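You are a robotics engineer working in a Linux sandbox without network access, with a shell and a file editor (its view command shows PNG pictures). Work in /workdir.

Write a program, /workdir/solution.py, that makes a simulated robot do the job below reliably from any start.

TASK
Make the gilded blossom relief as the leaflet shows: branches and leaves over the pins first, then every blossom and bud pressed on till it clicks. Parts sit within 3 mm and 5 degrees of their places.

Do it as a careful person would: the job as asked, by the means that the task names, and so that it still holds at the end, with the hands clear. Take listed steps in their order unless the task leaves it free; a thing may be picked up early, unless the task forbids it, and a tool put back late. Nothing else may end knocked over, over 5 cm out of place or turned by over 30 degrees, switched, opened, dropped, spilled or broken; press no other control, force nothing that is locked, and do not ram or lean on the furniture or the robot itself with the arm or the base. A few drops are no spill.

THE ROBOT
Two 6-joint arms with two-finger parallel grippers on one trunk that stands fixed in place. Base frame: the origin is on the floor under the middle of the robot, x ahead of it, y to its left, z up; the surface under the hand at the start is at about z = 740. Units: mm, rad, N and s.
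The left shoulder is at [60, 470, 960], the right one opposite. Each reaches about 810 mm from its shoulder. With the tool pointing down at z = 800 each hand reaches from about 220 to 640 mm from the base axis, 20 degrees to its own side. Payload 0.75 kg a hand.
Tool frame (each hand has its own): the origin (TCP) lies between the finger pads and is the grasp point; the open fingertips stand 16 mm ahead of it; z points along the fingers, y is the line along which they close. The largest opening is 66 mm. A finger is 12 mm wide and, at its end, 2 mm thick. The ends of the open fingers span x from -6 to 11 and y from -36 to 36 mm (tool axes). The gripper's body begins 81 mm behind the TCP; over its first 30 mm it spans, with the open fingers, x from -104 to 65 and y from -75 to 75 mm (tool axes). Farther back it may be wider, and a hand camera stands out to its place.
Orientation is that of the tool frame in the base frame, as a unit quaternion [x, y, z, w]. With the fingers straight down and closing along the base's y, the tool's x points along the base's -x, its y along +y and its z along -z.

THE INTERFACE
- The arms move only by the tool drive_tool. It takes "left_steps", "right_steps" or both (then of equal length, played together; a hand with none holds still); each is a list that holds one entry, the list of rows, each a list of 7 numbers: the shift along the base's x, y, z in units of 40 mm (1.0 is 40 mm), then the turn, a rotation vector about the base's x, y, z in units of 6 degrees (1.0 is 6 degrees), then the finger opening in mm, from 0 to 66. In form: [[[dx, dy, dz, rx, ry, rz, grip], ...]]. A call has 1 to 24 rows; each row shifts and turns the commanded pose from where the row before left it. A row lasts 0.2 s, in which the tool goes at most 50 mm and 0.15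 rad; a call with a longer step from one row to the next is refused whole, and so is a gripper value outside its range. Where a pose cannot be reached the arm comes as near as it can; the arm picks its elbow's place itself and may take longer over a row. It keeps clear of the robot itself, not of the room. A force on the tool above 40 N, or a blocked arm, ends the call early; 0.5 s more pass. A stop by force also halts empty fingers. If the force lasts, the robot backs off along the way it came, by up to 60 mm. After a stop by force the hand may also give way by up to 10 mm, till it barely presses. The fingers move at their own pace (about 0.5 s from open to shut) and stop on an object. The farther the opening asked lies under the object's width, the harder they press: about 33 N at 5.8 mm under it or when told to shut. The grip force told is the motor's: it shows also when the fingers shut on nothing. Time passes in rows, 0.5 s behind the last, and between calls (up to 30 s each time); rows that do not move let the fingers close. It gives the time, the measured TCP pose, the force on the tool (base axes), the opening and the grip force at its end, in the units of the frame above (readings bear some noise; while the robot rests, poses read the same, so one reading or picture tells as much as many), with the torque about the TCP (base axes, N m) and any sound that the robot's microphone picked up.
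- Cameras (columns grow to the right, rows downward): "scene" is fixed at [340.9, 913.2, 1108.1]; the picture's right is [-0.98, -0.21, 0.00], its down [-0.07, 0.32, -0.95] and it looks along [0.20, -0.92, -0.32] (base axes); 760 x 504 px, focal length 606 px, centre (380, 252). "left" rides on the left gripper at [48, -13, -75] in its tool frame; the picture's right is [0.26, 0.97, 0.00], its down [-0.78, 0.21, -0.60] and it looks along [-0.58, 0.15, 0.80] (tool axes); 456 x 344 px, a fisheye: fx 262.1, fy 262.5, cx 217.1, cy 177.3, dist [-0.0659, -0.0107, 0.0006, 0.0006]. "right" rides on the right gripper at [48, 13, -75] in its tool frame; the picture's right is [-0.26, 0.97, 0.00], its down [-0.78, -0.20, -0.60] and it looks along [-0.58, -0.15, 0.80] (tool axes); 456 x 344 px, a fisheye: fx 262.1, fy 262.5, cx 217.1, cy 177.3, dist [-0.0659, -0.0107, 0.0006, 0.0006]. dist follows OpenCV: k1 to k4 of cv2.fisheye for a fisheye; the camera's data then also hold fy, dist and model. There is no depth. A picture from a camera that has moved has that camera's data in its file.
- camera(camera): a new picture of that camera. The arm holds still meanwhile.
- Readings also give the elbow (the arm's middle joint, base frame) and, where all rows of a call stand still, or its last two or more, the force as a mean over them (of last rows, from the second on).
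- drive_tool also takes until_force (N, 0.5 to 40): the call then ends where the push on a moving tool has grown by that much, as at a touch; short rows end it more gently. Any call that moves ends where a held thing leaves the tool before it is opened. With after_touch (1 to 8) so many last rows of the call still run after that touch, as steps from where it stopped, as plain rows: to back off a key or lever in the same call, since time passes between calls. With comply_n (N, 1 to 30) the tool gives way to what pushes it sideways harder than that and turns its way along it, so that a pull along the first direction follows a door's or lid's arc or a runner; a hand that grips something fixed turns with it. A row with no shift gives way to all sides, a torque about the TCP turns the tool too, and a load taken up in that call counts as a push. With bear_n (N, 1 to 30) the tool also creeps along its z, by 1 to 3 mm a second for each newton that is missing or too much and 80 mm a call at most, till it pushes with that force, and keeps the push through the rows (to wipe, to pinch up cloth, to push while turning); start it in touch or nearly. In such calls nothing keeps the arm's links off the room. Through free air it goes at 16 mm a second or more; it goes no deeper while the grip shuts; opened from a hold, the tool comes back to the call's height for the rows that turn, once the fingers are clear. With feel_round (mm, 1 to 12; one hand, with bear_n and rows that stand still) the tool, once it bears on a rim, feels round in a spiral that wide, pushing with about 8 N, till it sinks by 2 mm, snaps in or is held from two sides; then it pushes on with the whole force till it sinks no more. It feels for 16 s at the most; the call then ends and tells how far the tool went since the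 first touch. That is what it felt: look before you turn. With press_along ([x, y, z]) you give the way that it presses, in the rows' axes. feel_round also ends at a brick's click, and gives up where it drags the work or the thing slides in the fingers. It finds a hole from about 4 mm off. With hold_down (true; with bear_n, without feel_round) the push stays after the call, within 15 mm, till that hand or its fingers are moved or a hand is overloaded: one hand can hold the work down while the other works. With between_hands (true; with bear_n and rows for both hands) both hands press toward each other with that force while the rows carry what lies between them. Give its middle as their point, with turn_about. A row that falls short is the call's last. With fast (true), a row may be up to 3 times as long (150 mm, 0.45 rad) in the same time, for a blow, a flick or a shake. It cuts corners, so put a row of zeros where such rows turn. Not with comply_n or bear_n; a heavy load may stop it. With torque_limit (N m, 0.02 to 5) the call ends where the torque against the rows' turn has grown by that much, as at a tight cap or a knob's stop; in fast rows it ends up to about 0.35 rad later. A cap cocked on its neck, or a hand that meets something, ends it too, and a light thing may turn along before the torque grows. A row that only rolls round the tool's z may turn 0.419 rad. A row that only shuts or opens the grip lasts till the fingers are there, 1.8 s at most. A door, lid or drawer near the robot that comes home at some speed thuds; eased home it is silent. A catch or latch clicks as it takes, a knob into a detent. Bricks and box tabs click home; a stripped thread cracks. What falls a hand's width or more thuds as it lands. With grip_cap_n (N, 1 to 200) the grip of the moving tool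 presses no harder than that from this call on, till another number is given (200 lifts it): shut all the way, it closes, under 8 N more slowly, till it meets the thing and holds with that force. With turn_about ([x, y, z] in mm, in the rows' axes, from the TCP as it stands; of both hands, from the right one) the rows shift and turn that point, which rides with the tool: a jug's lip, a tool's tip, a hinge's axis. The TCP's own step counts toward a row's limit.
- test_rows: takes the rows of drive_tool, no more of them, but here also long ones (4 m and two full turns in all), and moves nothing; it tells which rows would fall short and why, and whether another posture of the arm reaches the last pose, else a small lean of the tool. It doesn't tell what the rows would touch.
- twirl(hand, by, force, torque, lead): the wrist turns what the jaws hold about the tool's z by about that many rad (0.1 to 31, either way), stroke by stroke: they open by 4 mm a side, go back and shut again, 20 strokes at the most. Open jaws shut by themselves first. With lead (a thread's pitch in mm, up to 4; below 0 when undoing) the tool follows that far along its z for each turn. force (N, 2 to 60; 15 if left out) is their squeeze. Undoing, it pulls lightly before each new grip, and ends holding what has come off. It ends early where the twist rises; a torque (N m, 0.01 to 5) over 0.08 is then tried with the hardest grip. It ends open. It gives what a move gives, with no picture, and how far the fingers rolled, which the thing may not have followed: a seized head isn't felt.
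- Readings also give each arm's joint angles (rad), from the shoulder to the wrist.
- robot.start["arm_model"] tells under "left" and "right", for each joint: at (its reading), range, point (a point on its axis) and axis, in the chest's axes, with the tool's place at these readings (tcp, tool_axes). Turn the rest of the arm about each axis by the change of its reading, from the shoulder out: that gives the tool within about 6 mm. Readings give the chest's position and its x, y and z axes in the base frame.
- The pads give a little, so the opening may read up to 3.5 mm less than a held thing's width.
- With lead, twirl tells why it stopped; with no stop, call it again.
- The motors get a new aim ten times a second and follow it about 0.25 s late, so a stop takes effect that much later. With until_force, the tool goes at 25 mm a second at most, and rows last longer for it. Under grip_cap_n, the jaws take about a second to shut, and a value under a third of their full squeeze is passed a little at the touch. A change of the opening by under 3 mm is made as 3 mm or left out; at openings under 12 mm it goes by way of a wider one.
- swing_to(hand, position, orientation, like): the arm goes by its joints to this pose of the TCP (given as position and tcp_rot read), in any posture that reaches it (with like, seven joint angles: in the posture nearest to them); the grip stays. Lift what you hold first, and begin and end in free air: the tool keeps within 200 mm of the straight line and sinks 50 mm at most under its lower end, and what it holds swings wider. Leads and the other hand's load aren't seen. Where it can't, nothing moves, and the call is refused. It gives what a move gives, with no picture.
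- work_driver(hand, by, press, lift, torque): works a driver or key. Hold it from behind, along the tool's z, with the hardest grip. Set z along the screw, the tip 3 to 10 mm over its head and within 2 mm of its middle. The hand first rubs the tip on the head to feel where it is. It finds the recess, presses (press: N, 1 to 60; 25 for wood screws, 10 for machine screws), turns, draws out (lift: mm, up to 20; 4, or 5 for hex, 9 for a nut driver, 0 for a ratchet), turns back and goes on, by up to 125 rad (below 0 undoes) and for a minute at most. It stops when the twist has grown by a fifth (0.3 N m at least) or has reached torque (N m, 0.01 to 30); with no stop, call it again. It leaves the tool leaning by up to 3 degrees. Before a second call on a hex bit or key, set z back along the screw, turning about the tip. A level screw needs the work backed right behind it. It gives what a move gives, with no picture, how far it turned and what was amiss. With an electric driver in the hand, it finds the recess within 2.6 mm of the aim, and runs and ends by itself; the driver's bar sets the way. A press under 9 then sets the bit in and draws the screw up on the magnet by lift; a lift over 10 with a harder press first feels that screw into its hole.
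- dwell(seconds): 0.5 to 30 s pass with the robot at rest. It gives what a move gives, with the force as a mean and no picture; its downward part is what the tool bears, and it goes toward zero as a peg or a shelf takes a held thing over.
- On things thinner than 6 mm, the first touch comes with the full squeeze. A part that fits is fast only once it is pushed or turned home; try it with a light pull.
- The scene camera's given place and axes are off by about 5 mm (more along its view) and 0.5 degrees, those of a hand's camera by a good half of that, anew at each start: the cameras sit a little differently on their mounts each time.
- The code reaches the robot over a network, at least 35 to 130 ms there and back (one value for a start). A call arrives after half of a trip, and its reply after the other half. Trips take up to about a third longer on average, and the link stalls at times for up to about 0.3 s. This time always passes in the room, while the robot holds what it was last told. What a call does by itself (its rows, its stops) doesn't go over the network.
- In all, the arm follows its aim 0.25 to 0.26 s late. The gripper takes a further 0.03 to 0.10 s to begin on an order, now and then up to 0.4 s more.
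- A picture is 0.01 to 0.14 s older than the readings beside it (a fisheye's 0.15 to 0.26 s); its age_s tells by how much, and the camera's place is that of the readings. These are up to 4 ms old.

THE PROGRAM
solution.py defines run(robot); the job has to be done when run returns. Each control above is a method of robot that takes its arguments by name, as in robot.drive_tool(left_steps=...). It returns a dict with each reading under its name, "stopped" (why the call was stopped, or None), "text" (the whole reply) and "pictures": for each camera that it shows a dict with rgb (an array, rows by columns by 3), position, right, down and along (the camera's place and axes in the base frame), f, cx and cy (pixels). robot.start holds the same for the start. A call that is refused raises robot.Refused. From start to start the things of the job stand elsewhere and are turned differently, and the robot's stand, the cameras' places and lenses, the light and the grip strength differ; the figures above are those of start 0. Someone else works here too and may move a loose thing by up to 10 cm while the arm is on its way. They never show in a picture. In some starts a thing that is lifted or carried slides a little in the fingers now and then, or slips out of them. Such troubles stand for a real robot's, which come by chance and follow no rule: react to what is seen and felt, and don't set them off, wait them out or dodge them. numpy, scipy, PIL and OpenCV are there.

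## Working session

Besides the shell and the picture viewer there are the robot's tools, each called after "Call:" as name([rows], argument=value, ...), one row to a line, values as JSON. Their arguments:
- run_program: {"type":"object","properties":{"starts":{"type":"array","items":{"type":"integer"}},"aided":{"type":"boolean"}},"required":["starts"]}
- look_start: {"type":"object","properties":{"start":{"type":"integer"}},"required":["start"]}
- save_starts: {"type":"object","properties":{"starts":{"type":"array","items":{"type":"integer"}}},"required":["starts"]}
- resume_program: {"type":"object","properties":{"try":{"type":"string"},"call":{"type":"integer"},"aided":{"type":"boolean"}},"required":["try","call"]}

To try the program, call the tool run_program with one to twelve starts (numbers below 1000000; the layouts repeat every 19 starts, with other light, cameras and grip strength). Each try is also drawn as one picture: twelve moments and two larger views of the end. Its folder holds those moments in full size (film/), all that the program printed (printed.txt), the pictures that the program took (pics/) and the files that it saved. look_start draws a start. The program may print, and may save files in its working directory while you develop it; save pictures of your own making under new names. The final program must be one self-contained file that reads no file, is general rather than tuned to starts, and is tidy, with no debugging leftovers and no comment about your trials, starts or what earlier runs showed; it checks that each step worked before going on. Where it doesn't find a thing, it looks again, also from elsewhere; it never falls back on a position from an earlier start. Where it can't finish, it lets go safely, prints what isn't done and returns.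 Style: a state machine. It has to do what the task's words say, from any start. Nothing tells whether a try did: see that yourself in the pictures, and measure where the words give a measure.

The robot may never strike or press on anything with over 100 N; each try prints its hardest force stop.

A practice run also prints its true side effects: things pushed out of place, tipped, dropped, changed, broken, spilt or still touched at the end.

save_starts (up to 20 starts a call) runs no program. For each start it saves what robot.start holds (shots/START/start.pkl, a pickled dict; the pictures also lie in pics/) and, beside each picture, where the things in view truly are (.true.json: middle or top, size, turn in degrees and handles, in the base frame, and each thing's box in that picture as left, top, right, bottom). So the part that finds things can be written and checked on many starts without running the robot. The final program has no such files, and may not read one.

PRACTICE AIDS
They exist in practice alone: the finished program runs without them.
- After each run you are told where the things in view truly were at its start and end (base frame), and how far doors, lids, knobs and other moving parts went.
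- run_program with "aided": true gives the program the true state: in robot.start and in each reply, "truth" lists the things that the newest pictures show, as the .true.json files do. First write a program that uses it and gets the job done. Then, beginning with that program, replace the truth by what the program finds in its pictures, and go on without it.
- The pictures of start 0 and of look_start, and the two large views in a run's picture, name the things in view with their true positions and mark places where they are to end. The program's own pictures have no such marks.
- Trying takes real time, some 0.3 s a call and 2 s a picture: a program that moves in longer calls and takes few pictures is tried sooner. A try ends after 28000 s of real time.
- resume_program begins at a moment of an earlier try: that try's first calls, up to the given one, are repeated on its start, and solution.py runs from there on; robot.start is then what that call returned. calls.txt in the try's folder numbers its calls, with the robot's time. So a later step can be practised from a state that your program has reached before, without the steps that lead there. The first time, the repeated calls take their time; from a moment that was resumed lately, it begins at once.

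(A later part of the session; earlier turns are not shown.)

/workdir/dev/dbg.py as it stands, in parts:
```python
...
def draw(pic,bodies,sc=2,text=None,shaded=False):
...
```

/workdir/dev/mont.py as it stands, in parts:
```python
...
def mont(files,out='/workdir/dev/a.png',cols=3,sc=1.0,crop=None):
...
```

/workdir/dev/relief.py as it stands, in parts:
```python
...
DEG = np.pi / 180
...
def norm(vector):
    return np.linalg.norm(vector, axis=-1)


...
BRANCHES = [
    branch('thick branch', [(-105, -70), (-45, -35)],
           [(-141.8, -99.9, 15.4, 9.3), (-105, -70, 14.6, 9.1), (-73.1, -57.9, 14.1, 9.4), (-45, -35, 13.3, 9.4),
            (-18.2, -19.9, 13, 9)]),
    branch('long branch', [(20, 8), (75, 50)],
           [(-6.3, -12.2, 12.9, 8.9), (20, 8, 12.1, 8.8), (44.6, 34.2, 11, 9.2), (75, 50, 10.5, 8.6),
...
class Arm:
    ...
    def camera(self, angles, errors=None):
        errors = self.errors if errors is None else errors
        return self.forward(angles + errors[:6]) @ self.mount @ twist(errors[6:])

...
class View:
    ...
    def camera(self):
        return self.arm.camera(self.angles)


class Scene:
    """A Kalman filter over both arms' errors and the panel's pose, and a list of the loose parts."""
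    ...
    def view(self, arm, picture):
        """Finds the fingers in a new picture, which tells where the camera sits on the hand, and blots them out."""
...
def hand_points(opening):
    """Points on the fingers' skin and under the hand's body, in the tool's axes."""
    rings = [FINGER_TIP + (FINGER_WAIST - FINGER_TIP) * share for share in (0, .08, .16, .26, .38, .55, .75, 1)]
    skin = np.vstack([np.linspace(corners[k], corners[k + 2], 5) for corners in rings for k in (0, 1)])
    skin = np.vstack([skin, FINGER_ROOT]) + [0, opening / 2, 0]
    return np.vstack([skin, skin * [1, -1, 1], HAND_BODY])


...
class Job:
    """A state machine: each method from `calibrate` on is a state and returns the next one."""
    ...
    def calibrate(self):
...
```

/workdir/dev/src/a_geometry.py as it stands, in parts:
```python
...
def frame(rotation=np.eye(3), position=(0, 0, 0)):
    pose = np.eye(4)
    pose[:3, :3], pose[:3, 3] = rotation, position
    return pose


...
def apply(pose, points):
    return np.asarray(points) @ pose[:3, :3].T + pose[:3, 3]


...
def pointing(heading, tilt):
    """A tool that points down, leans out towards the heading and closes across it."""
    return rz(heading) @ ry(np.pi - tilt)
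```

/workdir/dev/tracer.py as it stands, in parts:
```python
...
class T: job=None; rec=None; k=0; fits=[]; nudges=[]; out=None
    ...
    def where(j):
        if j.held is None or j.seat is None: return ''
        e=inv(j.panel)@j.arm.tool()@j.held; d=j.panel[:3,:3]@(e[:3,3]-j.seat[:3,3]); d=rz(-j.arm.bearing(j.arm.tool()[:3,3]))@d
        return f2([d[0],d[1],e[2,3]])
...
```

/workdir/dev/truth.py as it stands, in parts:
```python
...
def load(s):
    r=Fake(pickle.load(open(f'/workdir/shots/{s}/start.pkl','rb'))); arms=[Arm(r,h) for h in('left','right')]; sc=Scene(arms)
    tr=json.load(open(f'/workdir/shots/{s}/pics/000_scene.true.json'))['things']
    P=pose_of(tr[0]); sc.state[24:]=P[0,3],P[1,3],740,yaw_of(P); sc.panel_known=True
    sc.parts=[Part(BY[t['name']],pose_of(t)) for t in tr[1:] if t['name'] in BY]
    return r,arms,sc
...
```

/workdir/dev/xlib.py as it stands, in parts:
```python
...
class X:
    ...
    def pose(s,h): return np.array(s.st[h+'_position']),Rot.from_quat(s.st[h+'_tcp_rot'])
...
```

```bash
cd /workdir; cat runs/017_start7/trace.txt | head -330; ls runs/017_start7 | head -20; cat dev/rec.py dev/dbg.py dev/ed.py dev/mont.py dev/truth.py
```

```text
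CALIBRATE #0 t0 sb0
  v1 panel True 0.97 284 [497.5 42.8 740.0 -91.3] [0.0 0.0 -91.3 -22.5 42.8 -0.0] [0.0 -0.1 -0.1 -0.3 -0.4 -0.1]
  v2 panel True 0.98 332 [496.7 47.8 740.0 -90.5] [-0.0 0.0 0.8 -4.9 -1.0 -0.2] [-0.0 -0.3 0.1 0.2 -0.4 -1.1]
  v3 panel True 0.99 381 [497.9 50.0 739.7 -89.1] [0.0 -0.0 1.4 -2.3 1.3 -0.1] [0.0 -0.2 0.1 0.6 -0.5 -2.4]
  v4 panel True 0.98 377 [498.2 50.0 740.2 -88.4] [-0.0 0.0 0.7 -0.3 0.2 0.5] [0.0 -0.3 0.0 0.6 -0.3 -3.1]
  v5 panel True 0.87 142 [498.6 49.0 740.0 -88.5] [-0.1 0.1 -0.1 0.5 0.0 -1.0] [0.0 0.1 -0.5 0.5 -0.3 -2.9]
  v5 parts fo th lo be missing ['le', 'bu', 'pi', 'wh'] 4
  v6 panel True 0.97 112 [498.6 49.2 740.0 -88.5] [0.0 0.0 -0.0 -0.3 0.4 -0.1] [0.0 0.1 -0.4 0.5 -0.3 -2.9]
  v6 parts lo be le missing ['le', 'bu', 'pi', 'wh'] 5
  v7 panel False 0.75 12 [498.6 49.2 740.0 -88.5]  [0.0 0.1 -0.4 0.5 -0.3 -2.9]
  v7 parts be le missing ['le', 'bu', 'pi', 'wh'] 6
  v8 panel True 0.94 321 [498.4 49.1 740.2 -88.6] [-0.0 0.0 -0.0 -0.2 -0.6 0.1] [0.0 0.1 -0.4 0.5 -0.3 -2.9]
  v8 parts lo be th pi pi missing ['le', 'bu', 'pi', 'wh'] 8
  v9 panel True 0.98 306 [497.1 47.7 740.3 -88.8] [-0.0 0.0 -0.2 1.4 -1.3 0.1] [0.5 0.4 0.1 -1.3 -0.9 0.5]
  v10 panel True 0.99 399 [496.1 46.7 740.6 -88.9] [-0.0 -0.0 -0.1 1.0 -1.2 0.3] [0.6 0.3 0.1 -1.4 -0.6 0.7]
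  v11 panel True 0.99 379 [496.9 47.6 740.6 -88.8] [-0.0 -0.0 0.1 -0.8 0.6 -0.2] [0.5 0.2 0.1 -1.7 -0.8 0.7]
  v12 panel True 0.98 377 [497.6 48.1 740.5 -88.7] [0.0 -0.0 0.1 -0.6 0.4 0.2] [0.5 0.3 -0.4 -1.6 -0.5 0.6]
  v13 panel False 0.83 19 [497.6 48.1 740.5 -88.7]  [0.5 0.3 -0.4 -1.6 -0.5 0.6]
  v13 parts bu bu wh wh pi pi pi wh bu pi th missing ['le', 'pi', 'wh'] 16
  v14 panel True 0.90 82 [497.1 47.7 740.8 -88.8] [0.0 -0.1 -0.1 1.4 -0.3 -0.3] [0.5 0.2 -0.2 -1.6 -0.5 0.7]
  v14 parts wh wh pi wh pi bu bu pi missing ['le'] 19
  v15 panel False 0.00 0 [497.1 47.7 740.8 -88.8]  [0.5 0.2 -0.2 -1.6 -0.5 0.7]
  v15 parts bu wh pi bu wh missing ['le'] 19
  v16 panel True 0.82 289 [497.0 47.6 740.6 -88.8] [0.1 0.1 0.0 -0.2 0.6 0.3] [0.5 0.1 -0.1 -1.6 -0.5 0.7]
  v16 parts bu wh pi wh pi pi missing ['le'] 19
SEARCH #51 t83 sb0
  v17 parts le le le missing [] 20
PLAN_PULL #55 t93 sb0
PICK #55 t93 sb0 right pink blossom [513 -143 741] tilt 10 -> [460 -275]
  v18 refit True 0.93 124 [-0.1 -0.1 -0.5 0.0 1.3 0.7]
  v19 refit True 0.86 152 [0.0 0.1 -0.0 -1.3 0.6 -0.2]
    shut 27.4
SET_DOWN #65 t108 sb0
  v20 held 0.75 128 w27.4 [-0.5 -0.8 0.0 -0.2 0.1 0.6] sd [0.41 0.48 0.26 0.35 0.21 0.35]
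  v21 refit True 0.89 123 [-0.1 -0.2 0.3 3.5 -1.4 1.1]
PLAN_PULL #78 t121 sb0
PICK #78 t121 sb0 right white blossom [411 -206 740] tilt 0 -> [510 -475]
  v22 refit True 0.97 145 [-0.0 -0.1 -0.3 -0.0 0.9 0.3]
  v23 refit True 0.93 189 [-0.1 -0.1 0.1 -0.7 0.2 0.2]
    shut 32.1
SET_DOWN #88 t131 sb0
  v24 held 0.93 184 w32.1 [0.1 0.4 0.2 -0.1 0.3 0.2] sd [0.34 0.44 0.16 0.20 0.13 0.27]
  v25 refit True 0.97 154 [0.0 0.0 -0.2 2.9 -0.7 -0.3]
PLAN_PULL #101 t144 sb0
PICK #101 t144 sb0 right pink blossom [386 -144 741] tilt 0 -> [510 -550]
  v26 refit True 0.90 119 [0.1 -0.1 -0.2 -0.6 -0.2 1.1]
  v27 refit True 0.85 154 [-0.0 -0.0 0.4 -0.9 -0.3 0.7]
    shut 27.4
SET_DOWN #113 t158 sb0
  v28 held 0.84 146 w27.4 [1.5 0.9 0.1 0.2 0.4 -0.9] sd [0.56 0.47 0.21 0.23 0.21 0.33]
  v29 refit True 0.92 124 [0.1 -0.1 0.1 2.0 1.5 0.7]
PLAN_PULL #126 t172 sb0
SLIDE #126 t172 sb0 left [ 25. -55.] [-96 -54 0] from [497.5 47.8 740.7 -88.6] expect [401.2 -5.1] -87 tilt 18
  v30 panel True 0.99 388 [496.9 48.0 740.7 -88.8] [-0.0 0.0 -0.2 -0.2 -0.9 0.2] 
    shut 6.8
    [2 2 -7]w7 [2 2 -7]w7 [8 -4 -7]w7 [10 -5 -5]w7 [10 -5 -8]w7 [6 -3 -6]w7 [9 -9 -5]w7 [7 -6 -8]w7 [4 -1 -9]w7
  v31 panel True 0.99 386 [396.4 -7.0 740.7 -87.9] [0.0 -0.0 -0.6 0.4 -0.6 0.4] 
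PLAN_PULL #151 t204 sb0
SLIDE #151 t204 sb0 left [-20.  60.] [-36 -27 0] from [396.4 -7.0 740.7 -87.9] expect [359.5 -30.4] -92 tilt 25
  v32 panel True 0.98 256 [396.8 -7.3 740.7 -87.9] [0.0 0.0 -0.0 0.2 0.5 -0.0] 
    shut 6.9
    [8 -3 -3]w7 [6 0 -5]w7 [0 5 -3]w7 [5 -1 3]w7
  v33 panel True 0.98 262 [357.2 -33.0 740.7 -91.0] [0.0 -0.1 0.8 1.4 0.6 0.5] 
PLAN_PULL #170 t223 sb0
CHOOSE #170 t223 sb0
PICK #170 t223 sb0 right thick branch [409 -176 741] tilt 0 -> thick branch at (-75, -52)
  v34 refit False 0.01 3 [0.0 0.0 0.0 0.0 0.0 0.0]
  v35 parts bu wh wh pi bu pi pi missing ['th'] 19
PLAN_PULL #177 t236 sb1
CHOOSE #177 t236 sb1
PICK #177 t236 sb1 left long branch [598 337 740] tilt 25 -> long branch at (48, 29)
  v36 refit True 0.94 364 [-0.1 0.1 -0.3 2.8 2.0 0.1]
  v37 refit True 0.84 258 [0.2 -0.3 0.3 -0.1 -0.3 -0.9]
    shut 10.2
CARRY #187 t252 sb1
ALIGN #190 t260 sb1
  v38 held 0.93 260 w10.2 [0.5 0.1 -0.1 0.3 -0.2 0.5] sd [0.29 0.31 0.08 0.07 0.07 0.11]
  v39 held 0.88 249 w10.2 [-0.1 -0.0 -0.0 0.0 -0.1 0.0] sd [0.30 0.33 0.08 0.07 0.07 0.11]
INSERT #195 t263 sb1
    [0.1 0.6 43.2] [-0.3 0.0 39.2] [-0.6 -0.0 35.9]F1 [-0.9 0.6 34.3]F1 [0.3 0.5 29.8]F2 [0.3 0.2 27.0]F3 [0.4 0.1 24.7]F2 [1.4 0.2 23.1]F4 [1.2 0.1 21.7]F4 [0.9 0.1 20.2]F2
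CHECK #208 t277 sb1
  v40 check long branch at (48, 29) True 0.96 414 [0.0 -0.6 0.3 0.9 0.8 -0.3]
CHOOSE #211 t280 sb0
PICK #211 t280 sb0 left forked branch [385 486 740] tilt 0 -> forked branch at (-82, 25)
  v41 refit True 0.94 419 [-0.2 -0.0 -0.3 1.3 2.1 0.1]
  v42 refit True 0.84 295 [-0.1 -0.0 -0.0 0.1 0.4 -0.1]
    shut 10.0
CARRY #221 t292 sb0
ALIGN #223 t298 sb0
  v43 held 0.91 232 w10.0 [0.4 -0.8 -0.3 -0.4 0.2 0.1] sd [0.20 0.53 0.06 0.08 0.10 0.19]
  v44 held 0.93 238 w10.0 [-0.3 0.3 0.0 -0.0 -0.1 0.0] sd [0.20 0.51 0.06 0.08 0.10 0.19]
INSERT #229 t302 sb0
    [1.2 -0.3 43.2] [0.7 -0.3 40.3] [-0.6 -0.3 37.8] [-0.7 0.1 37.4] [-0.7 0.5 38.0] [-0.4 -0.1 35.9]F0 [-0.3 -0.1 33.1]F2 [-0.0 0.0 32.0]F2 [1.3 -0.4 29.7]F2 [1.4 -0.4 29.4]F10 [1.5 -0.3 29.3]F12
ALIGN #242 t316 sb1
  v45 held 0.92 235 w10.0 [-0.7 0.2 0.1 -0.1 -0.0 -0.3] sd [0.19 0.52 0.05 0.08 0.10 0.19]
INSERT #244 t316 sb1
    [1.4 -0.7 45.0] [-0.4 0.3 42.2] [-0.2 0.2 38.0] [-0.1 -0.5 35.7]F0 [-0.2 -0.7 32.5]F0 [0.2 0.7 31.1]F3 [0.3 0.1 29.0]F3 [-0.3 0.2 26.7]F2 [-0.9 0.2 23.6]F1 [-0.5 0.2 20.5]F4
CHECK #257 t330 sb1
  v46 check forked branch at (-82, 25) True 0.96 457 [-0.3 -0.3 -0.0 -0.6 -0.3 0.4]
CHOOSE #260 t333 sb0
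PICK #260 t333 sb0 left bent branch [518 335 740] tilt 18 -> bent branch at (58, -52)
  v47 refit True 0.97 352 [-0.1 -0.1 -0.3 0.3 1.4 -0.3]
  v48 refit True 0.87 361 [-0.2 -0.2 0.0 0.2 -0.1 -0.3]
    shut 9.8
CARRY #271 t348 sb0
ALIGN #273 t354 sb0
  v49 held 0.91 303 w9.8 [-0.3 0.2 -0.6 -0.1 1.3 0.5] sd [0.23 0.08 0.04 0.04 0.04 0.08]
  v49 panel True 0.96 490 [357.4 -33.0 740.6 -91.2] [-0.1 0.1 -0.2 -2.4 -0.1 -0.4] 
  v50 held 0.84 276 w9.8 [-0.1 -0.1 -0.0 -0.0 -0.0 0.1] sd [0.26 0.09 0.05 0.04 0.05 0.08]
INSERT #278 t357 sb0
    [0.7 -0.7 42.6] [-1.5 0.3 38.4] [-0.6 0.4 37.4] [0.3 0.2 39.0] [0.1 0.4 35.7]F2 [0.9 0.1 33.9]F3 [-0.1 -0.4 31.8]F1 [0.1 -0.1 29.3]F2 [0.2 -0.3 26.1]F3 [0.1 -0.1 24.3]F2 [0.1 -0.0 21.5]F2 [0.1 -0.0 21.4]F2 [1.0 -0.1 21.1]F4
CHECK #294 t374 sb0
  v51 check bent branch at (58, -52) True 0.95 398 [-0.4 -1.0 0.1 1.4 0.6 0.1]
CHOOSE #297 t376 sb0
SEARCH #300 t380 sb1
  v53 panel False 0.00 0 [356.2 -33.2 741.1 -91.1]  
  v53 parts  missing ['th'] 16
  v54 panel False 0.00 0 [356.2 -33.2 741.1 -91.1]  
  v54 parts  missing ['th'] 16
  v55 panel False 0.00 0 [356.2 -33.2 741.1 -91.1]  
  v55 parts th missing [] 17
PLAN_PULL #309 t393 sb1
CHOOSE #309 t393 sb1
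PICK #309 t393 sb1 left thick branch [442 291 741] tilt 0 -> thick branch at (-75, -52)
  v56 refit True 0.89 290 [-0.0 0.1 -0.1 -0.4 1.9 -0.2]
  v57 refit True 0.80 321 [0.1 -0.0 0.0 0.3 -0.3 -0.8]
    shut 13.0
CARRY #321 t406 sb1
ALIGN #323 t411 sb1
  v58 held 0.94 321 w13.0 [-0.9 -1.2 -0.1 -0.1 0.9 -0.0] sd [0.37 0.25 0.03 0.09 0.06 0.13]
  v59 held 0.89 313 w13.0 [-1.1 -0.7 -0.1 0.1 -0.1 -0.0] sd [0.41 0.28 0.03 0.09 0.07 0.13]
INSERT #329 t415 sb1
    [-0.1 -0.4 38.6] [0.2 0.3 35.6]F2 [1.8 0.2 33.8]F2 [-0.4 0.2 31.3]F2 [-0.6 0.1 28.3]F4 [0.5 -0.3 25.2]F2 [1.0 -0.2 23.4]F2 [0.8 0.1 20.5]F3
CHECK #341 t428 sb1
  v60 check thick branch at (-75, -52) True 0.94 336 [0.1 -0.4 -0.5 0.2 0.1 -0.8]
CHOOSE #344 t430 sb0
INSPECT #344 t430 sb0
CHOOSE #350 t436 sb0
PICK #350 t436 sb0 left leaf rosette [698 390 740] tilt 25 -> leaf rosette at (-20, 60)
  v63 refit True 0.95 180 [0.1 0.0 -0.1 -0.9 -2.6 -0.6]
  v64 refit True 0.86 192 [-0.1 -0.0 -0.2 0.7 0.5 0.9]
    shut 34.5
CARRY #362 t451 sb0
ALIGN #364 t457 sb0
  v65 held 0.83 159 w34.4 [-0.5 -0.2 -0.7 -0.1 2.3 1.9] sd [0.30 0.23 0.19 0.21 0.28 0.25]
  v66 held 0.78 159 w34.4 [0.4 0.1 -0.1 -0.3 0.4 0.3] sd [0.29 0.23 0.19 0.21 0.27 0.25]
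INSERT #371 t462 sb0
    [1.2 -0.0 43.6] [-0.1 0.1 38.9] [-1.1 0.0 35.2]F1 [-0.3 -0.3 32.4]F1 [0.4 -0.3 30.4]F3 [2.1 -0.1 30.1]F11 [2.1 -0.1 30.2]F9
ALIGN #380 t472 sb1
  v67 held 0.76 152 w33.3 [1.1 0.6 -8.2 -0.2 0.8 -0.6] sd [0.27 0.23 0.20 0.19 0.24 0.22]
CARRY #382 t473 sb2
ALIGN #384 t477 sb2
  v68 held 0.76 155 w33.3 [0.4 -0.3 -0.0 -0.1 0.2 0.2] sd [0.28 0.24 0.19 0.23 0.22 0.22]
  v69 held 0.71 135 w33.3 [-0.1 0.1 -0.0 0.2 -0.2 -0.1] sd [0.33 0.26 0.20 0.19 0.18 0.29]
INSERT #389 t480 sb2
    [1.0 0.1 42.7] [-0.4 0.1 39.7] [-1.4 0.1 36.2]F2 [-1.3 0.0 32.7]F2 [-0.3 0.2 29.9]F5 [0.1 0.1 29.6]F10 [1.3 -0.8 28.4]F12
   #398 drive_tool None ['the left tool went since the first touch: [-1.4, 3.2, -3.0]']
    felt [-1.9 -0.0 21.4] False
    [-1.8 -0.1 21.6]F6 [-1.7 -0.1 21.6]F11 [-0.2 0.3 21.6]F13
CHECK #404 t514 sb2
  v70 check leaf rosette at (-20, 60) True 0.88 176 [-0.0 -0.1 0.5 -0.7 0.5 0.3]
CHOOSE #407 t516 sb0
PICK #407 t516 sb0 left leaf rosette [665 250 741] tilt 25 -> leaf rosette at (-40, -87)
  v71 refit True 0.93 177 [0.1 0.1 -0.8 -0.4 -2.0 -0.7]
  v72 refit True 0.85 191 [-0.0 -0.1 0.0 0.5 0.2 0.1]
    shut 33.4
CARRY #418 t528 sb0
ALIGN #420 t533 sb0
  v73 held 0.75 162 w33.4 [-0.7 0.3 -9.2 -2.6 2.9 2.0] sd [0.28 0.23 0.21 0.21 0.28 0.14]
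CARRY #422 t534 sb1
ALIGN #423 t537 sb1
  v74 held 0.78 169 w33.4 [-0.1 0.2 0.1 0.1 -0.1 -0.2] sd [0.27 0.23 0.18 0.20 0.18 0.20]
  v75 held 0.76 166 w33.4 [-0.1 -0.0 -0.3 -0.1 0.1 0.1] sd [0.27 0.23 0.18 0.19 0.18 0.20]
INSERT #429 t541 sb1
    [0.1 0.0 42.4] [0.4 -0.9 38.9] [-0.6 -1.1 38.2] [-0.8 0.4 38.7] [-0.0 0.3 38.9] [0.2 -0.4 35.7]F2 [2.3 0.4 33.4]F2 [-0.2 -0.0 31.5]F1 [-0.1 -0.2 30.1]F12 [-0.6 0.6 25.9]F2 [-0.0 0.2 22.6]F2 [0.7 0.4 21.2]F6
CHECK #444 t558 sb1
  v76 check leaf rosette at (-40, -87) True 0.89 181 [-0.1 -0.1 0.0 0.9 0.3 0.4]
CHOOSE #447 t559 sb0
PICK #447 t559 sb0 left leaf rosette [680 99 740] tilt 44 -> [285 200]
  v77 refit True 0.87 148 [-0.1 -0.1 -0.5 0.1 -1.1 0.3]
  v78 refit True 0.90 173 [-0.1 0.0 0.3 0.0 0.2 0.3]
    shut 33.3
SET_DOWN #458 t574 sb0
  v79 held 0.71 105 w33.3 [-1.0 -0.6 8.7 0.3 -1.2 0.7] sd [0.27 0.27 0.34 0.49 0.22 0.18]
  v80 refit True 0.75 143 [0.1 0.2 0.3 1.1 -0.7 -0.4]
PLAN_PULL #473 t595 sb0
CHOOSE #473 t595 sb0
PICK #473 t595 sb0 left leaf rosette [284 200 740] tilt 25 -> leaf rosette at (85, 0)
  v81 refit True 0.85 161 [0.0 0.1 0.4 0.4 -0.2 -0.3]
  v82 refit True 0.83 186 [-0.1 0.1 0.0 0.1 0.6 -0.7]
    shut 34.5
CARRY #484 t607 sb0
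ALIGN #487 t615 sb0
  v83 held 0.81 157 w34.4 [-0.1 -0.3 -0.6 -2.8 0.4 1.7] sd [0.23 0.29 0.19 0.35 0.06 0.25]
  v84 held 0.73 144 w34.4 [0.6 0.1 0.1 -0.3 0.1 0.2] sd [0.28 0.31 0.20 0.38 0.07 0.28]
INSERT #494 t620 sb0
    [0.9 -0.6 45.3] [-0.4 -0.3 40.7] [-0.4 0.5 37.9] [1.1 0.5 42.2] [-0.0 0.5 38.9] [0.1 -1.5 37.2]F1 [-1.5 -1.3 30.8]F-1 [-1.5 -0.3 25.0]F1 [-0.6 -0.1 23.6]F8 [-0.1 -0.4 23.1]F12 [0.9 -0.3 23.0]F13
CHECK #509 t636 sb0
  v85 check leaf rosette at (85, 0) False 0.87 186 [-0.1 -0.2 -6.7 0.2 0.4 1.4]
  v86 check leaf rosette at (85, 0) False 0.88 133 [-0.1 0.5 -6.3 0.9 1.2 -0.3]
REOPEN #515 t642 sb1
  v87 parts  missing ['le'] 13
PLAN_PULL #518 t645 sb1
CHOOSE #518 t645 sb1
SEARCH #521 t648 sb2
  v89 panel False 0.00 0 [356.6 -33.4 740.4 -90.9]  
  v89 parts  missing ['le'] 13
  v90 panel False 0.00 0 [356.6 -33.4 740.4 -90.9]  
  v90 parts  missing ['le'] 13
  v91 panel False 0.00 0 [356.6 -33.4 740.4 -90.9]  
  v91 parts  missing ['le'] 13
  v92 parts  missing ['le'] 13
  v93 panel False 0.00 0 [357.8 -33.8 740.4 -90.8]  
  v93 parts  missing ['le'] 13
  v94 panel True 0.85 194 [357.6 -33.0 740.1 -90.7] [-0.1 0.2 0.0 -2.0 -1.0 -1.8] 
  v94 parts  missing ['le'] 13
  v95 panel False 0.00 0 [357.6 -33.0 740.1 -90.7]  
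  v95 parts  missing ['le'] 13
  v96 panel False 0.00 0 [357.6 -33.0 740.1 -90.7]  
  v96 parts  missing ['le'] 13
  v97 parts  missing ['le'] 13
  v98 panel False 0.00 0 [358.1 -32.0 740.2 -90.7]  
  v98 parts  missing ['le'] 13
  v99 panel False 0.00 0 [358.1 -32.0 740.2 -90.7]  
  v99 parts  missing ['le'] 13
  v100 panel True 0.93 891 [357.1 -33.9 740.1 -90.8] [0.1 0.0 -0.2 1.9 -0.8 -0.4] 
  v100 parts  missing ['le'] 13
  v101 panel False 0.25 8 [357.1 -33.9 740.1 -90.8]  
  v101 parts  missing ['le'] 13
  v102 panel False 0.00 0 [357.1 -33.9 740.1 -90.8]  
  v102 parts  missing ['le'] 13
  v103 panel False 0.67 10 [357.1 -33.9 740.1 -90.8]  
  v103 parts  missing ['le'] 13
  v104 parts  missing ['le'] 13
  v105 parts  missing ['le'] 13
  v106 parts  missing ['le'] 13
  v107 panel False 0.00 0 [357.8 -33.2 740.0 -90.9]  
  v107 parts  missing ['le'] 13
  v108 panel True 0.74 64 [357.7 -34.9 739.9 -90.8] [-0.0 -0.1 0.1 2.4 -0.4 -0.7] 
  v108 parts  missing ['le'] 13
  v109 parts  missing ['le'] 13
  v110 parts  missing ['le'] 13
  v111 panel False 0.53 10 [357.3 -33.4 739.9 -90.8]  
  v111 parts  missing ['le'] 13
  v112 parts  missing ['le'] 13
PLAN_PULL #594 t743 sb2
CHOOSE #594 t743 sb2
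SEARCH #597 t746 sb3
  v114 panel False 0.00 0 [357.1 -33.2 739.8 -91.0]  
  v114 parts  missing ['le'] 13
  v115 panel False 0.00 0 [357.1 -33.2 739.8 -91.0]  
  v115 parts  missing ['le'] 13
  v116 panel False 0.00 0 [357.1 -33.2 739.8 -91.0]  
  v116 parts  missing ['le'] 13
  v117 parts  missing ['le'] 13
  v118 panel False 0.04 1 [357.7 -33.3 739.8 -91.0]  
  v118 parts  missing ['le'] 13
  v119 parts  missing ['le'] 13
  v120 panel False 0.00 0 [357.3 -33.4 739.7 -90.9]  
  v120 parts  missing ['le'] 13
  v121 panel False 0.75 12 [357.3 -33.4 739.7 -90.9]  
  v121 parts  missing ['le'] 13
  v122 parts  missing ['le'] 13
  v123 panel False 0.00 0 [358.2 -32.3 739.7 -90.8]  
  v123 parts  missing ['le'] 13
  v124 panel False 0.00 0 [358.2 -32.3 739.7 -90.8]  
  v124 parts  missing ['le'] 13
  v125 parts  missing ['le'] 13
  v126 panel False 0.00 0 [357.0 -34.0 739.7 -90.8]  
  v126 parts  missing ['le'] 13
  v127 panel False 0.00 0 [357.0 -34.0 739.7 -90.8]  
  v127 parts  missing ['le'] 13
  v128 panel False 0.62 18 [357.0 -34.0 739.7 -90.8]  
  v128 parts  missing ['le'] 13
  v129 parts  missing ['le'] 13
  v130 panel False 0.55 12 [356.8 -33.0 739.6 -90.9]  
  v130 parts  missing ['le'] 13
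  v131 parts  missing ['le'] 13
  v132 panel False 0.00 0 [357.0 -32.9 739.5 -90.9]  
  v132 parts  missing ['le'] 13
  v133 parts  missing ['le'] 13
  v134 parts  missing ['le'] 13
  v135 panel False 0.07 1 [357.1 -33.0 739.6 -91.1]  
  v135 parts  missing ['le'] 13
  v136 panel False 0.00 0 [357.1 -33.0 739.6 -91.1]  
  v136 parts  missing ['le'] 13
  v137 parts  missing ['le'] 13
PLAN_PULL #671 t845 sb3
CHOOSE #671 t845 sb3
SEARCH #674 t848 sb4
  v139 panel False 0.00 0 [356.8 -33.1 739.5 -91.0]  
  v139 parts  missing ['le'] 13
  v140 panel False 0.00 0 [356.8 -33.1 739.5 -91.0]  
  v140 parts  missing ['le'] 13
  v141 panel False 0.00 0 [356.8 -33.1 739.5 -91.0]  
  v141 parts  missing ['le'] 13
  v142 parts  missing ['le'] 13
  v143 panel True 0.77 152 [357.8 -35.3 739.7 -90.9] [0.0 -0.0 -0.1 3.2 -0.0 -0.0] 
  v143 parts  missing ['le'] 13
  v144 panel True 0.92 829 [357.0 -33.7 739.8 -90.9] [-0.1 0.2 -0.0 -3.0 -1.4 -1.1] 
  v144 parts  missing ['le'] 13
  v145 panel False 0.00 0 [357.0 -33.7 739.8 -90.9]  
  v145 parts  missing ['le'] 13
  v146 panel False 0.00 0 [357.0 -33.7 739.8 -90.9]  
  v146 parts  missing ['le'] 13
  v147 parts  missing ['le'] 13
  v148 panel False 0.82 18 [357.2 -33.3 739.9 -90.9]  
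  v148 parts  missing ['le'] 13
  v149 panel False 0.00 0 [357.2 -33.3 739.9 -90.9]  
  v149 parts  missing ['le'] 13
  v150 parts  missing ['le'] 13
  v151 panel False 0.00 0 [357.6 -33.4 739.8 -91.0]  
  v151 parts  missing ['le'] 13
  v152 panel False 0.00 0 [357.6 -33.4 739.8 -91.0]  
  v152 parts  missing ['le'] 13
  v153 panel False 0.00 0 [357.6 -33.4 739.8 -91.0]  
  v153 parts  missing ['le'] 13
  v154 parts  missing ['le'] 13
  v155 panel False 0.00 0 [358.1 -32.4 739.8 -91.1]  
  v155 parts  missing ['le'] 13
  v156 panel True 0.77 271 [356.8 -31.7 739.7 -91.0] [-0.1 -0.1 0.1 -0.2 -2.0 -0.9] 
  v156 parts  missing ['le'] 13
  v157 panel False 0.00 0 [356.8 -31.7 739.7 -91.0]  
  v157 parts  missing ['le'] 13
  v158 panel False 0.00 0 [356.8 -31.7 739.7 -91.0]  
  v158 parts  missing ['le'] 13
  v159 parts  missing ['le'] 13
  v160 panel False 0.00 0 [356.7 -32.2 739.8 -91.0]  
  v160 parts  missing ['le'] 13
  v161 panel False 0.00 0 [356.7 -32.2 739.8 -91.0]  
calls.txt
film
film.png
fits.pkl
log.pkl
pics
printed.txt
solution.py
trace.txt
v001.jpg
v002.jpg
v003.jpg
v004.jpg
v005.jpg
v006.jpg
v007.jpg
v008.jpg
v009.jpg
v010.jpg
v011.jpg
"""dev only: wraps the robot, records everything"""
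import pickle,time,numpy as np
class Rec:
    def __init__(s,robot,say=print):
        s.say=say
        s.robot=robot; s.start=robot.start; s.Refused=robot.Refused; s.log=[('start',None,robot.start)]; s.last=robot.start; s.n=0; s.truth=robot.start.get('truth')
    def __getattr__(s,name):
        f=getattr(s.robot,name)
        def call(**k):
            r=f(**k); s.n+=1; s.log.append((name,k,r)); s.truth=r.get('truth') or s.truth
            if 'clock' in r: s.last=r
            extra=[l for l in r['text'].split('\n') if not l.startswith(('stops so far','stopped in','clock','left_','right_','chest','left joints','right joints'))]
            if name!='camera' and (extra or r['stopped']): s.say('   #%d'%s.n,name,r['stopped'],extra)
            return r
        return call
    def save(s): pickle.dump(s.log,open('log.pkl','wb'))
from relief import *
from mont import mont
np.set_printoptions(precision=2,suppress=True,linewidth=180)
def draw(pic,bodies,sc=2,text=None,shaded=False):
    im=cv2.resize(pic.rgb[...,::-1],None,fx=sc,fy=sc,interpolation=cv2.INTER_CUBIC)
    for i,b in enumerate(bodies):
        P,uv,n,a,c=pic.edges(b,pic.outlines(bodies[:i]+bodies[i+1:]))
        if len(P)==0: continue
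        off,ok=pic.seek(uv,n,a,c,2,shaded)
        for u,o,g in zip(uv,off,ok):
            cv2.circle(im,tuple(int(round(v)) for v in (u+.5)*sc-.5),0,(0,255,0) if g and abs(o)<1 else (255,255,0) if g else (0,0,255),1)
    if text: cv2.putText(im,text,(4,16),0,.55,(0,255,255),1)
    return im
class Fake:
    def __init__(s,start): s.start=start
def sub(f,a,b):
    f='/workdir/dev/src/'+f; s=open(f).read(); assert s.count(a)==1,(f,a,s.count(a)); open(f,'w').write(s.replace(a,b))
def between(f,a,b,new):
    """replace from marker a up to (not including) marker b"""
    f='/workdir/dev/src/'+f; s=open(f).read(); assert s.count(a)==1,(f,a,s.count(a)); i=s.index(a); j=s.index(b,i+1) if b else len(s); open(f,'w').write(s[:i]+new+s[j:])
import sys,glob,cv2,numpy as np
def mont(files,out='/workdir/dev/a.png',cols=3,sc=1.0,crop=None):
    ims=[]
    for f in files:
        i=cv2.imread(f) if isinstance(f,str) else f
        if crop: i=i[crop[1]:crop[3],crop[0]:crop[2]]
        i=cv2.resize(i,None,fx=sc,fy=sc,interpolation=cv2.INTER_CUBIC)
        if isinstance(f,str): cv2.putText(i,f.split('/')[-1],(4,14),0,.5,(0,255,0))
        ims.append(i)
    H=max(i.shape[0] for i in ims);W=max(i.shape[1] for i in ims)
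    ims=[cv2.copyMakeBorder(i,0,H-i.shape[0],0,W-i.shape[1],0) for i in ims]
    while len(ims)%cols: ims.append(ims[0]*0)
    cv2.imwrite(out,np.vstack([np.hstack(ims[j:j+cols]) for j in range(0,len(ims),cols)]))
if __name__=='__main__':
    mont(sys.argv[3:],cols=int(sys.argv[1]),sc=float(sys.argv[2]))
import pickle,json
from dbg import *
OFF={'thick branch':(-80,-60.5),'long branch':(66,39),'forked branch':(-78.5,25.5),'bent branch':(59,-44.5)}
BY={k.name:k for k in KINDS}
def pose_of(t):
    k=BY.get(t['name']); P=flat(t['centre'][0],t['centre'][1],t['foot_top_z'][0],t['yaw']*DEG)
    return P@shift(*(k.middle-OFF[k.name]),0) if k in BRANCHES else P
def load(s):
    r=Fake(pickle.load(open(f'/workdir/shots/{s}/start.pkl','rb'))); arms=[Arm(r,h) for h in('left','right')]; sc=Scene(arms)
    tr=json.load(open(f'/workdir/shots/{s}/pics/000_scene.true.json'))['things']
    P=pose_of(tr[0]); sc.state[24:]=P[0,3],P[1,3],740,yaw_of(P); sc.panel_known=True
    sc.parts=[Part(BY[t['name']],pose_of(t)) for t in tr[1:] if t['name'] in BY]
    return r,arms,sc
def top(sc,text='',panels=(),k=.3):
    im=np.full((int(720*k),int(1240*k),3),170,'u1'); f=lambda p:(int((620-p[1])*k),int((850-p[0])*k))
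    for P,c in [(sc.panel,(40,140,200))]+[(p,(255,255,255)) for p in panels]:
        cv2.polylines(im,[np.array([f(apply(P,[u*150,v*110,0])) for u,v in((1,1),(1,-1),(-1,-1),(-1,1))])],True,c)
    for p in sc.parts:
        for x,y,r,_ in discs_of(p.kind,p.pose): cv2.circle(im,f((x,y)),max(1,int(r*k)),COLOURS[p.kind.colour][::-1],-1)
    cv2.putText(im,text,(3,14),0,.5,(0,0,0)); return im
if __name__=='__main__':
    import time; o=[]
    for s in range(19):
        r,arms,sc=load(s); G=flat(340,-25,740,-np.pi/2); o.append(top(sc,str(s),[G])); pl=Planner(sc,arms); t=time.time()
        pk={p:pl.costs(p.kind,p.pose,p) for p in sc.parts}; sc.state[24:]=340,-25,740,-np.pi/2; sc.parts=[]
        if s==0:
            pt={q:pl.costs(q.kind,G@q.pose,q,STEEPEST_FITTING) for q in sc.places}
            print([(str(q)[:2],round(c.min()),int(np.degrees(GRIPS[q.kind][c.argmin()%c.shape[1]].tilt)+.5)) for q,c in pt.items()])
        print(s,' '.join('%s:%.0f/%.0f'%(p.kind.name[:2],c.min(),min((c+pt[q]).min() for q in pt if q.kind is p.kind)) for p,c in pk.items()),'%.1fs'%(time.time()-t))
    mont(o,cols=4)
```

```bash
cd /workdir/dev; cat > replay.py <<'E'
"""dev only: feeds a job with the replies of an earlier run"""
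import pickle,glob
from dbg import *
import relief as R
class Done(Exception): pass
class Replay:
    class Refused(Exception): pass
    def __init__(s,run,first=0):
        s.log=pickle.load(open(glob.glob('/workdir/runs/%03d_*'%run)[0]+'/log.pkl','rb')); s.start=s.log[0][2]; s.n=first
    def __getattr__(s,name):
        def call(**k):
            s.n+=1
            if s.n>=len(s.log) or s.log[s.n][0]!=name: raise Done(s.n,name)
            return s.log[s.n][2]
        return call
E
cat > t7.py <<'E'
from replay import *
import sys
rb=Replay(int(sys.argv[1])); j=R.Job(rb); f=R.Scene.fit_part; ims=[]
def g(s,view,kind,pose,*a,**k):
    m=f(s,view,kind,pose,*a,**k); d=norm(pose[:3,3]-view.camera[:3,3]); o=view.picture.focal[0]/d*(330 if kind in BRANCHES else 2*np.pi*kind.radius)/1.6
    if m.score>.4 and kind in BRANCHES:
        print(rb.n,kind.name,(view.camera@m.pose)[:3,3],'score %.2f agree %d share %.2f'%(m.score,m.agreeing,m.agreeing/o))
        if kind is BRANCHES[0]: ims.append(draw(view.picture,[(kind.solids,m.pose)],1,str(rb.n)))
    return m
R.Scene.fit_part=g
j.calibrate(); mont(ims)
E
python3 t7.py 17
```

```text
16 thick branch [441.76 291.01 740.08] score 0.95 agree 198 share 1.15
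16 thick branch [436.25 326.32 739.97] score 0.53 agree 108 share 0.62
16 long branch [596.92 337.25 739.49] score 0.95 agree 145 share 1.07
16 forked branch [385.48 485.94 740.27] score 0.91 agree 211 share 1.33
16 bent branch [596.34 312.92 739.91] score 0.52 agree 75 share 0.55
16 bent branch [517.34 334.77 739.92] score 0.89 agree 120 share 0.77
19 thick branch [597.91 336.21 739.75] score 0.47 agree 100 share 0.55
19 long branch [598.36 336.56 739.18] score 0.94 agree 285 share 1.58
19 bent branch [518.65 334.39 740.19] score 0.85 agree 223 share 1.18
22 bent branch [518.85 334.59 739.98] score 0.94 agree 191 share 1.15
25 thick branch [442.35 290.68 740.2 ] score 0.91 agree 159 share 1.04
25 thick branch [437.01 326.16 740.28] score 0.55 agree 87 share 0.59
25 long branch [597.9  337.27 739.96] score 0.96 agree 171 share 1.43
25 forked branch [598.55 326.28 740.23] score 0.45 agree 71 share 0.59
25 bent branch [517.9  334.54 740.26] score 0.93 agree 150 share 1.12
42 thick branch [555.1  -92.97 740.84] score 0.52 agree 43 share 0.34
```

View /workdir/dev/a.png

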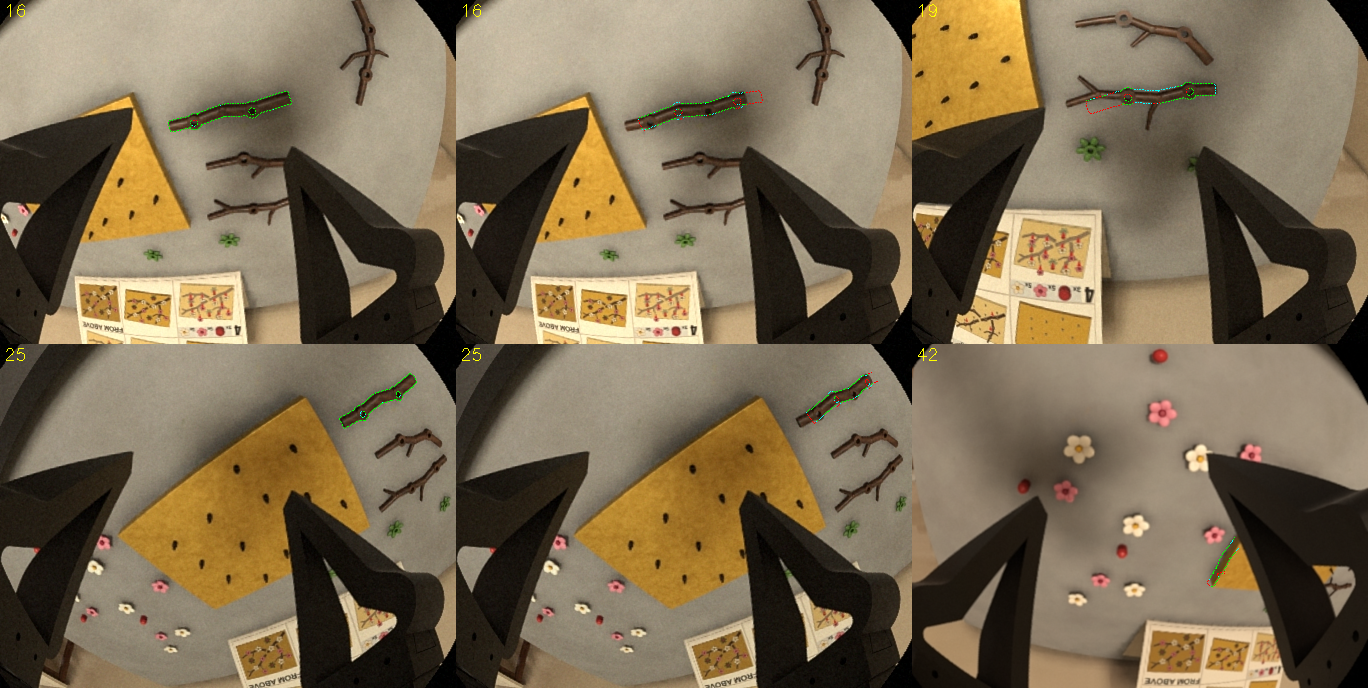

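```bash
cd /workdir; cat solution.py; tail -32 runs/017_start7/trace.txt; cat dev/t6.py; cat dev/sol_trace.py
```

```text
import sys; sys.path.insert(0,'/workdir/dev')
from dbg import *
import re,pickle
def run(robot):
    j=Job(robot); j.use(j.arms[1]); a=j.arm; out=[]
    j.travel(frame(pointing(1.,0),(300,-90,900)))
    here=a.forward(a.aim)
    for w,hd,t,x in product((0,40,66),(0,45,70,90,120),(0,20),(200,215,230,245,260,280)):
        T=frame(pointing(hd*DEG,t*DEG),(x,-90,870)); r=logm(T[:3,:3]@here[:3,:3].T)
        rows=[[*((T-here)[:3,3]/40),*(r/6/DEG),w]]+[[0,0,-5/40,0,0,0,w]]*23
        txt=robot.test_rows(right_steps=[[[float(v) for v in row] for row in rows]])['text']
        m=re.search(r"row (\d+)[^;]*body",txt); z=None if not m else 870-5*(int(m.group(1))-1)
        out.append((w,hd,t,x,z,txt))
    print(out[0][-1][:600]); pickle.dump(out,open('body.pkl','wb'))
    for k in range(0,len(out),6): print(out[k][:3],[o[4] for o in out[k:k+6]])
  v333 panel True 0.70 60 [357.0 -33.7 739.7 -91.0] [-0.0 -0.0 0.0 0.8 -1.2 -0.1] 
  v333 parts  missing ['le'] 13
  v334 parts  missing ['le'] 13
  v335 parts  missing ['le'] 13
  v336 panel False 0.52 11 [356.8 -32.6 739.7 -90.9]  
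  v336 parts  missing ['le'] 13
  v337 parts  missing ['le'] 13
PLAN_PULL #1287 t1670 sb11
CHOOSE #1287 t1670 sb11
PUT_BACK #1287 t1670 sb11
PLAN_PUSH #1287 t1670 sb0
SLIDE #1287 t1670 sb0 right [  60.  -109.1] [75 29 0] from [356.2 -33.0 739.6 -91.1] expect [427.6 1.7] -88 tilt 0
  v338 panel True 0.88 899 [357.6 -33.7 739.6 -90.9] [-0.2 -0.1 0.1 1.3 0.6 -1.6] 
   #1291 drive_tool None ["right hand out of reach, approached as far as the arm can: row 2 (row 2: the arm would meet the robot's body; short by 4.0 mm and 0.0 rad)"]
    settle failed [-0.9 -1.2 -5.1] True [0.4 0.1 2.0]
PLAN_PUSH #1291 t1675 sb1
SLIDE #1291 t1675 sb1 right [  60.  -109.1] [74 30 0] from [357.6 -33.7 739.6 -90.9] expect [428.9 1.4] -88 tilt 0
  v339 panel True 0.87 881 [358.0 -32.8 739.6 -90.9] [-0.1 0.1 -0.0 -1.5 0.0 0.5] 
   #1296 drive_tool None ["right hand out of reach, approached as far as the arm can: row 2 (row 2: the arm would meet the robot's body; short by 6.0 mm and 0.0 rad)"]
    settle failed [-2.1 -0.9 -8.2] True [1.1 1.3 2.6]
PLAN_PUSH #1296 t1679 sb2
SLIDE #1296 t1679 sb2 right [  60.  -109.1] [74 29 0] from [358.0 -32.8 739.6 -90.9] expect [429.3 2.2] -88 tilt 0
  v340 panel True 0.88 893 [358.3 -32.8 739.7 -90.9] [-0.2 0.2 -0.2 -0.6 -0.3 0.3] 
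   #1301 drive_tool None ["right hand out of reach, approached as far as the arm can: row 2 (row 2: the arm would meet the robot's body; short by 11.0 mm and 0.0 rad)"]
    settle failed [-0.9 -3.2 -12.7] True [0.2 0.5 2.5]
PLAN_PUSH #1301 t1683 sb3
SLIDE #1301 t1683 sb3 right [  60.  -109.1] [74 29 0] from [358.3 -32.8 739.7 -90.9] expect [429.5 2.2] -88 tilt 0
  v341 panel True 0.88 874 [358.3 -32.9 739.7 -91.0] [-0.1 0.1 -0.1 -0.3 -0.4 0.3] 
   #1306 drive_tool None ["right hand out of reach, approached as far as the arm can: row 2 (row 2: the arm would meet the robot's body; short by 7.0 mm and 0.0 rad)"]
    settle failed [0.3 -2.6 -10.0] True [0.2 1.9 2.7]
PLAN_PUSH #1306 t1688 sb4
FINISH #1306 t1688 sb4
from truth import *
import time
o=[]
for s in range(19):
    r,arms,sc=load(s); pl=Planner(sc,arms); G=flat(*WORK_POSE[:2],740,WORK_POSE[2]); t=time.time(); out=[]; home=sc.panel; PP=[]
    for i in range(12):
        if distance_left(sc.panel,G)<20: break
        st=pl.pull(G)
        if st is None: out.append('NONE'); break
        way=st.poses+way_between(st.poses[-1],G); ps,e=pl.clearing(way,0)
        if e: e.part.pose=e.spot; out.append('%s>%s'%(e.kind.name[:2],e.spot[:2,3].astype(int))); continue
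        if ps: out.append('BLOCKED'); break
        P=st.poses[-1]; PP.append(sc.panel); sc.state[[24,25,27]]=P[0,3],P[1,3],yaw_of(P); out.append('%s%s t%.0f'%(st.arm.side[0],st.handle.astype(int),180-lean_of(st.tool)/DEG))
    out.append(str((sc.state[[24,25,27]]*[1,1,57.3]).astype(int))); o.append(top(sc,str(s),PP)); sc.parts=[]
    for q in sc.places: q.filled=q.pose
    for i in range(6):
        if distance_left(sc.panel,home)<20: break
        st=pl.push(home)
        if st is None: break
        P=st.poses[-1]; sc.state[[24,25,27]]=P[0,3],P[1,3],yaw_of(P); out.append('%s%d'%(st.arm.side[0],st.handle[0]))
    print(s,*out,'%.0f'%distance_left(sc.panel,home),'%.1fs'%(time.time()-t))
mont(o,cols=5)
import sys; sys.path.insert(0,'/workdir/dev')
from tracer import run
```

```bash
cd /workdir/dev; cat > t8.py <<'E'
from dbg import *
import pickle
D=[o[:5] for o in pickle.load(open('/workdir/runs/018_start7/body.pkl','rb')) if o[0]==66]
P=hand_points(66)
def gap(hd,t,x,z):
    p=apply(frame(pointing(hd*DEG,t*DEG),(x,-90,z)),P); d=np.c_[p[:,0]-180,p[:,2]-833]
    return np.where((d<0).all(1),d.max(1),norm(np.maximum(d,0))).min(), d.max(1).min()
for k in range(0,len(D),6): print(D[k][1:3],' '.join('%s:%3.0f/%3.0f'%(z,*gap(hd,t,x,z or 755)) for w,hd,t,x,z in D[k:k+6]))
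E
python3 t8.py
```

```text
(0, 0) 790: -1/ -1 760: -4/ -4 760: -4/ -4 None: -1/ -1 None: 14/ 14 None: 34/ 34
(0, 20) 815: -3/ -3 795:  0/  0 785: -6/ -6 785: -6/ -6 775: -6/ -6 None: 11/ 11
(45, 0) 850:  0/  0 830: -2/ -2 795: -4/ -4 None: -1/ -1 None:  3/  3 None:  3/  3
(45, 20) 850: -2/ -2 830: -5/ -5 810: -3/ -3 800: -4/ -4 755:-24/-24 None:-16/-16
(70, 0) 850:  0/  0 840: -3/ -3 805: -4/ -4 755: -8/ -8 None:  3/  3 None:  8/  7
(70, 20) 850: -2/ -2 840: -4/ -4 820: -0/ -0 795: -8/ -8 765:-14/-14 None: -1/ -1
(90, 0) 850:  0/  0 835: -3/ -3 805: -2/ -2 755: -5/ -5 None:  6/  5 None: 25/ 25
(90, 20) 850: -2/ -2 840: -3/ -3 810: -2/ -2 765:-10/-10 None:  5/  5 None: 25/ 25
(120, 0) 850:  0/  0 830: -3/ -3 805: -2/ -2 755: -6/ -6 None:  3/  3 None:  3/  3
(120, 20) 850: -2/ -2 830: -4/ -4 790: -3/ -3 None:  2/  2 None: 15/ 13 None: 27/ 22
```

```bash
cd /workdir/dev; python3 -c "
from mont import *
mont(['/workdir/runs/017_start7/v%03d.jpg'%k for k in (65,67,74,83,20,24)],cols=3,sc=1.3,crop=(260,200,620,480))"
```

```text
(no output)
```

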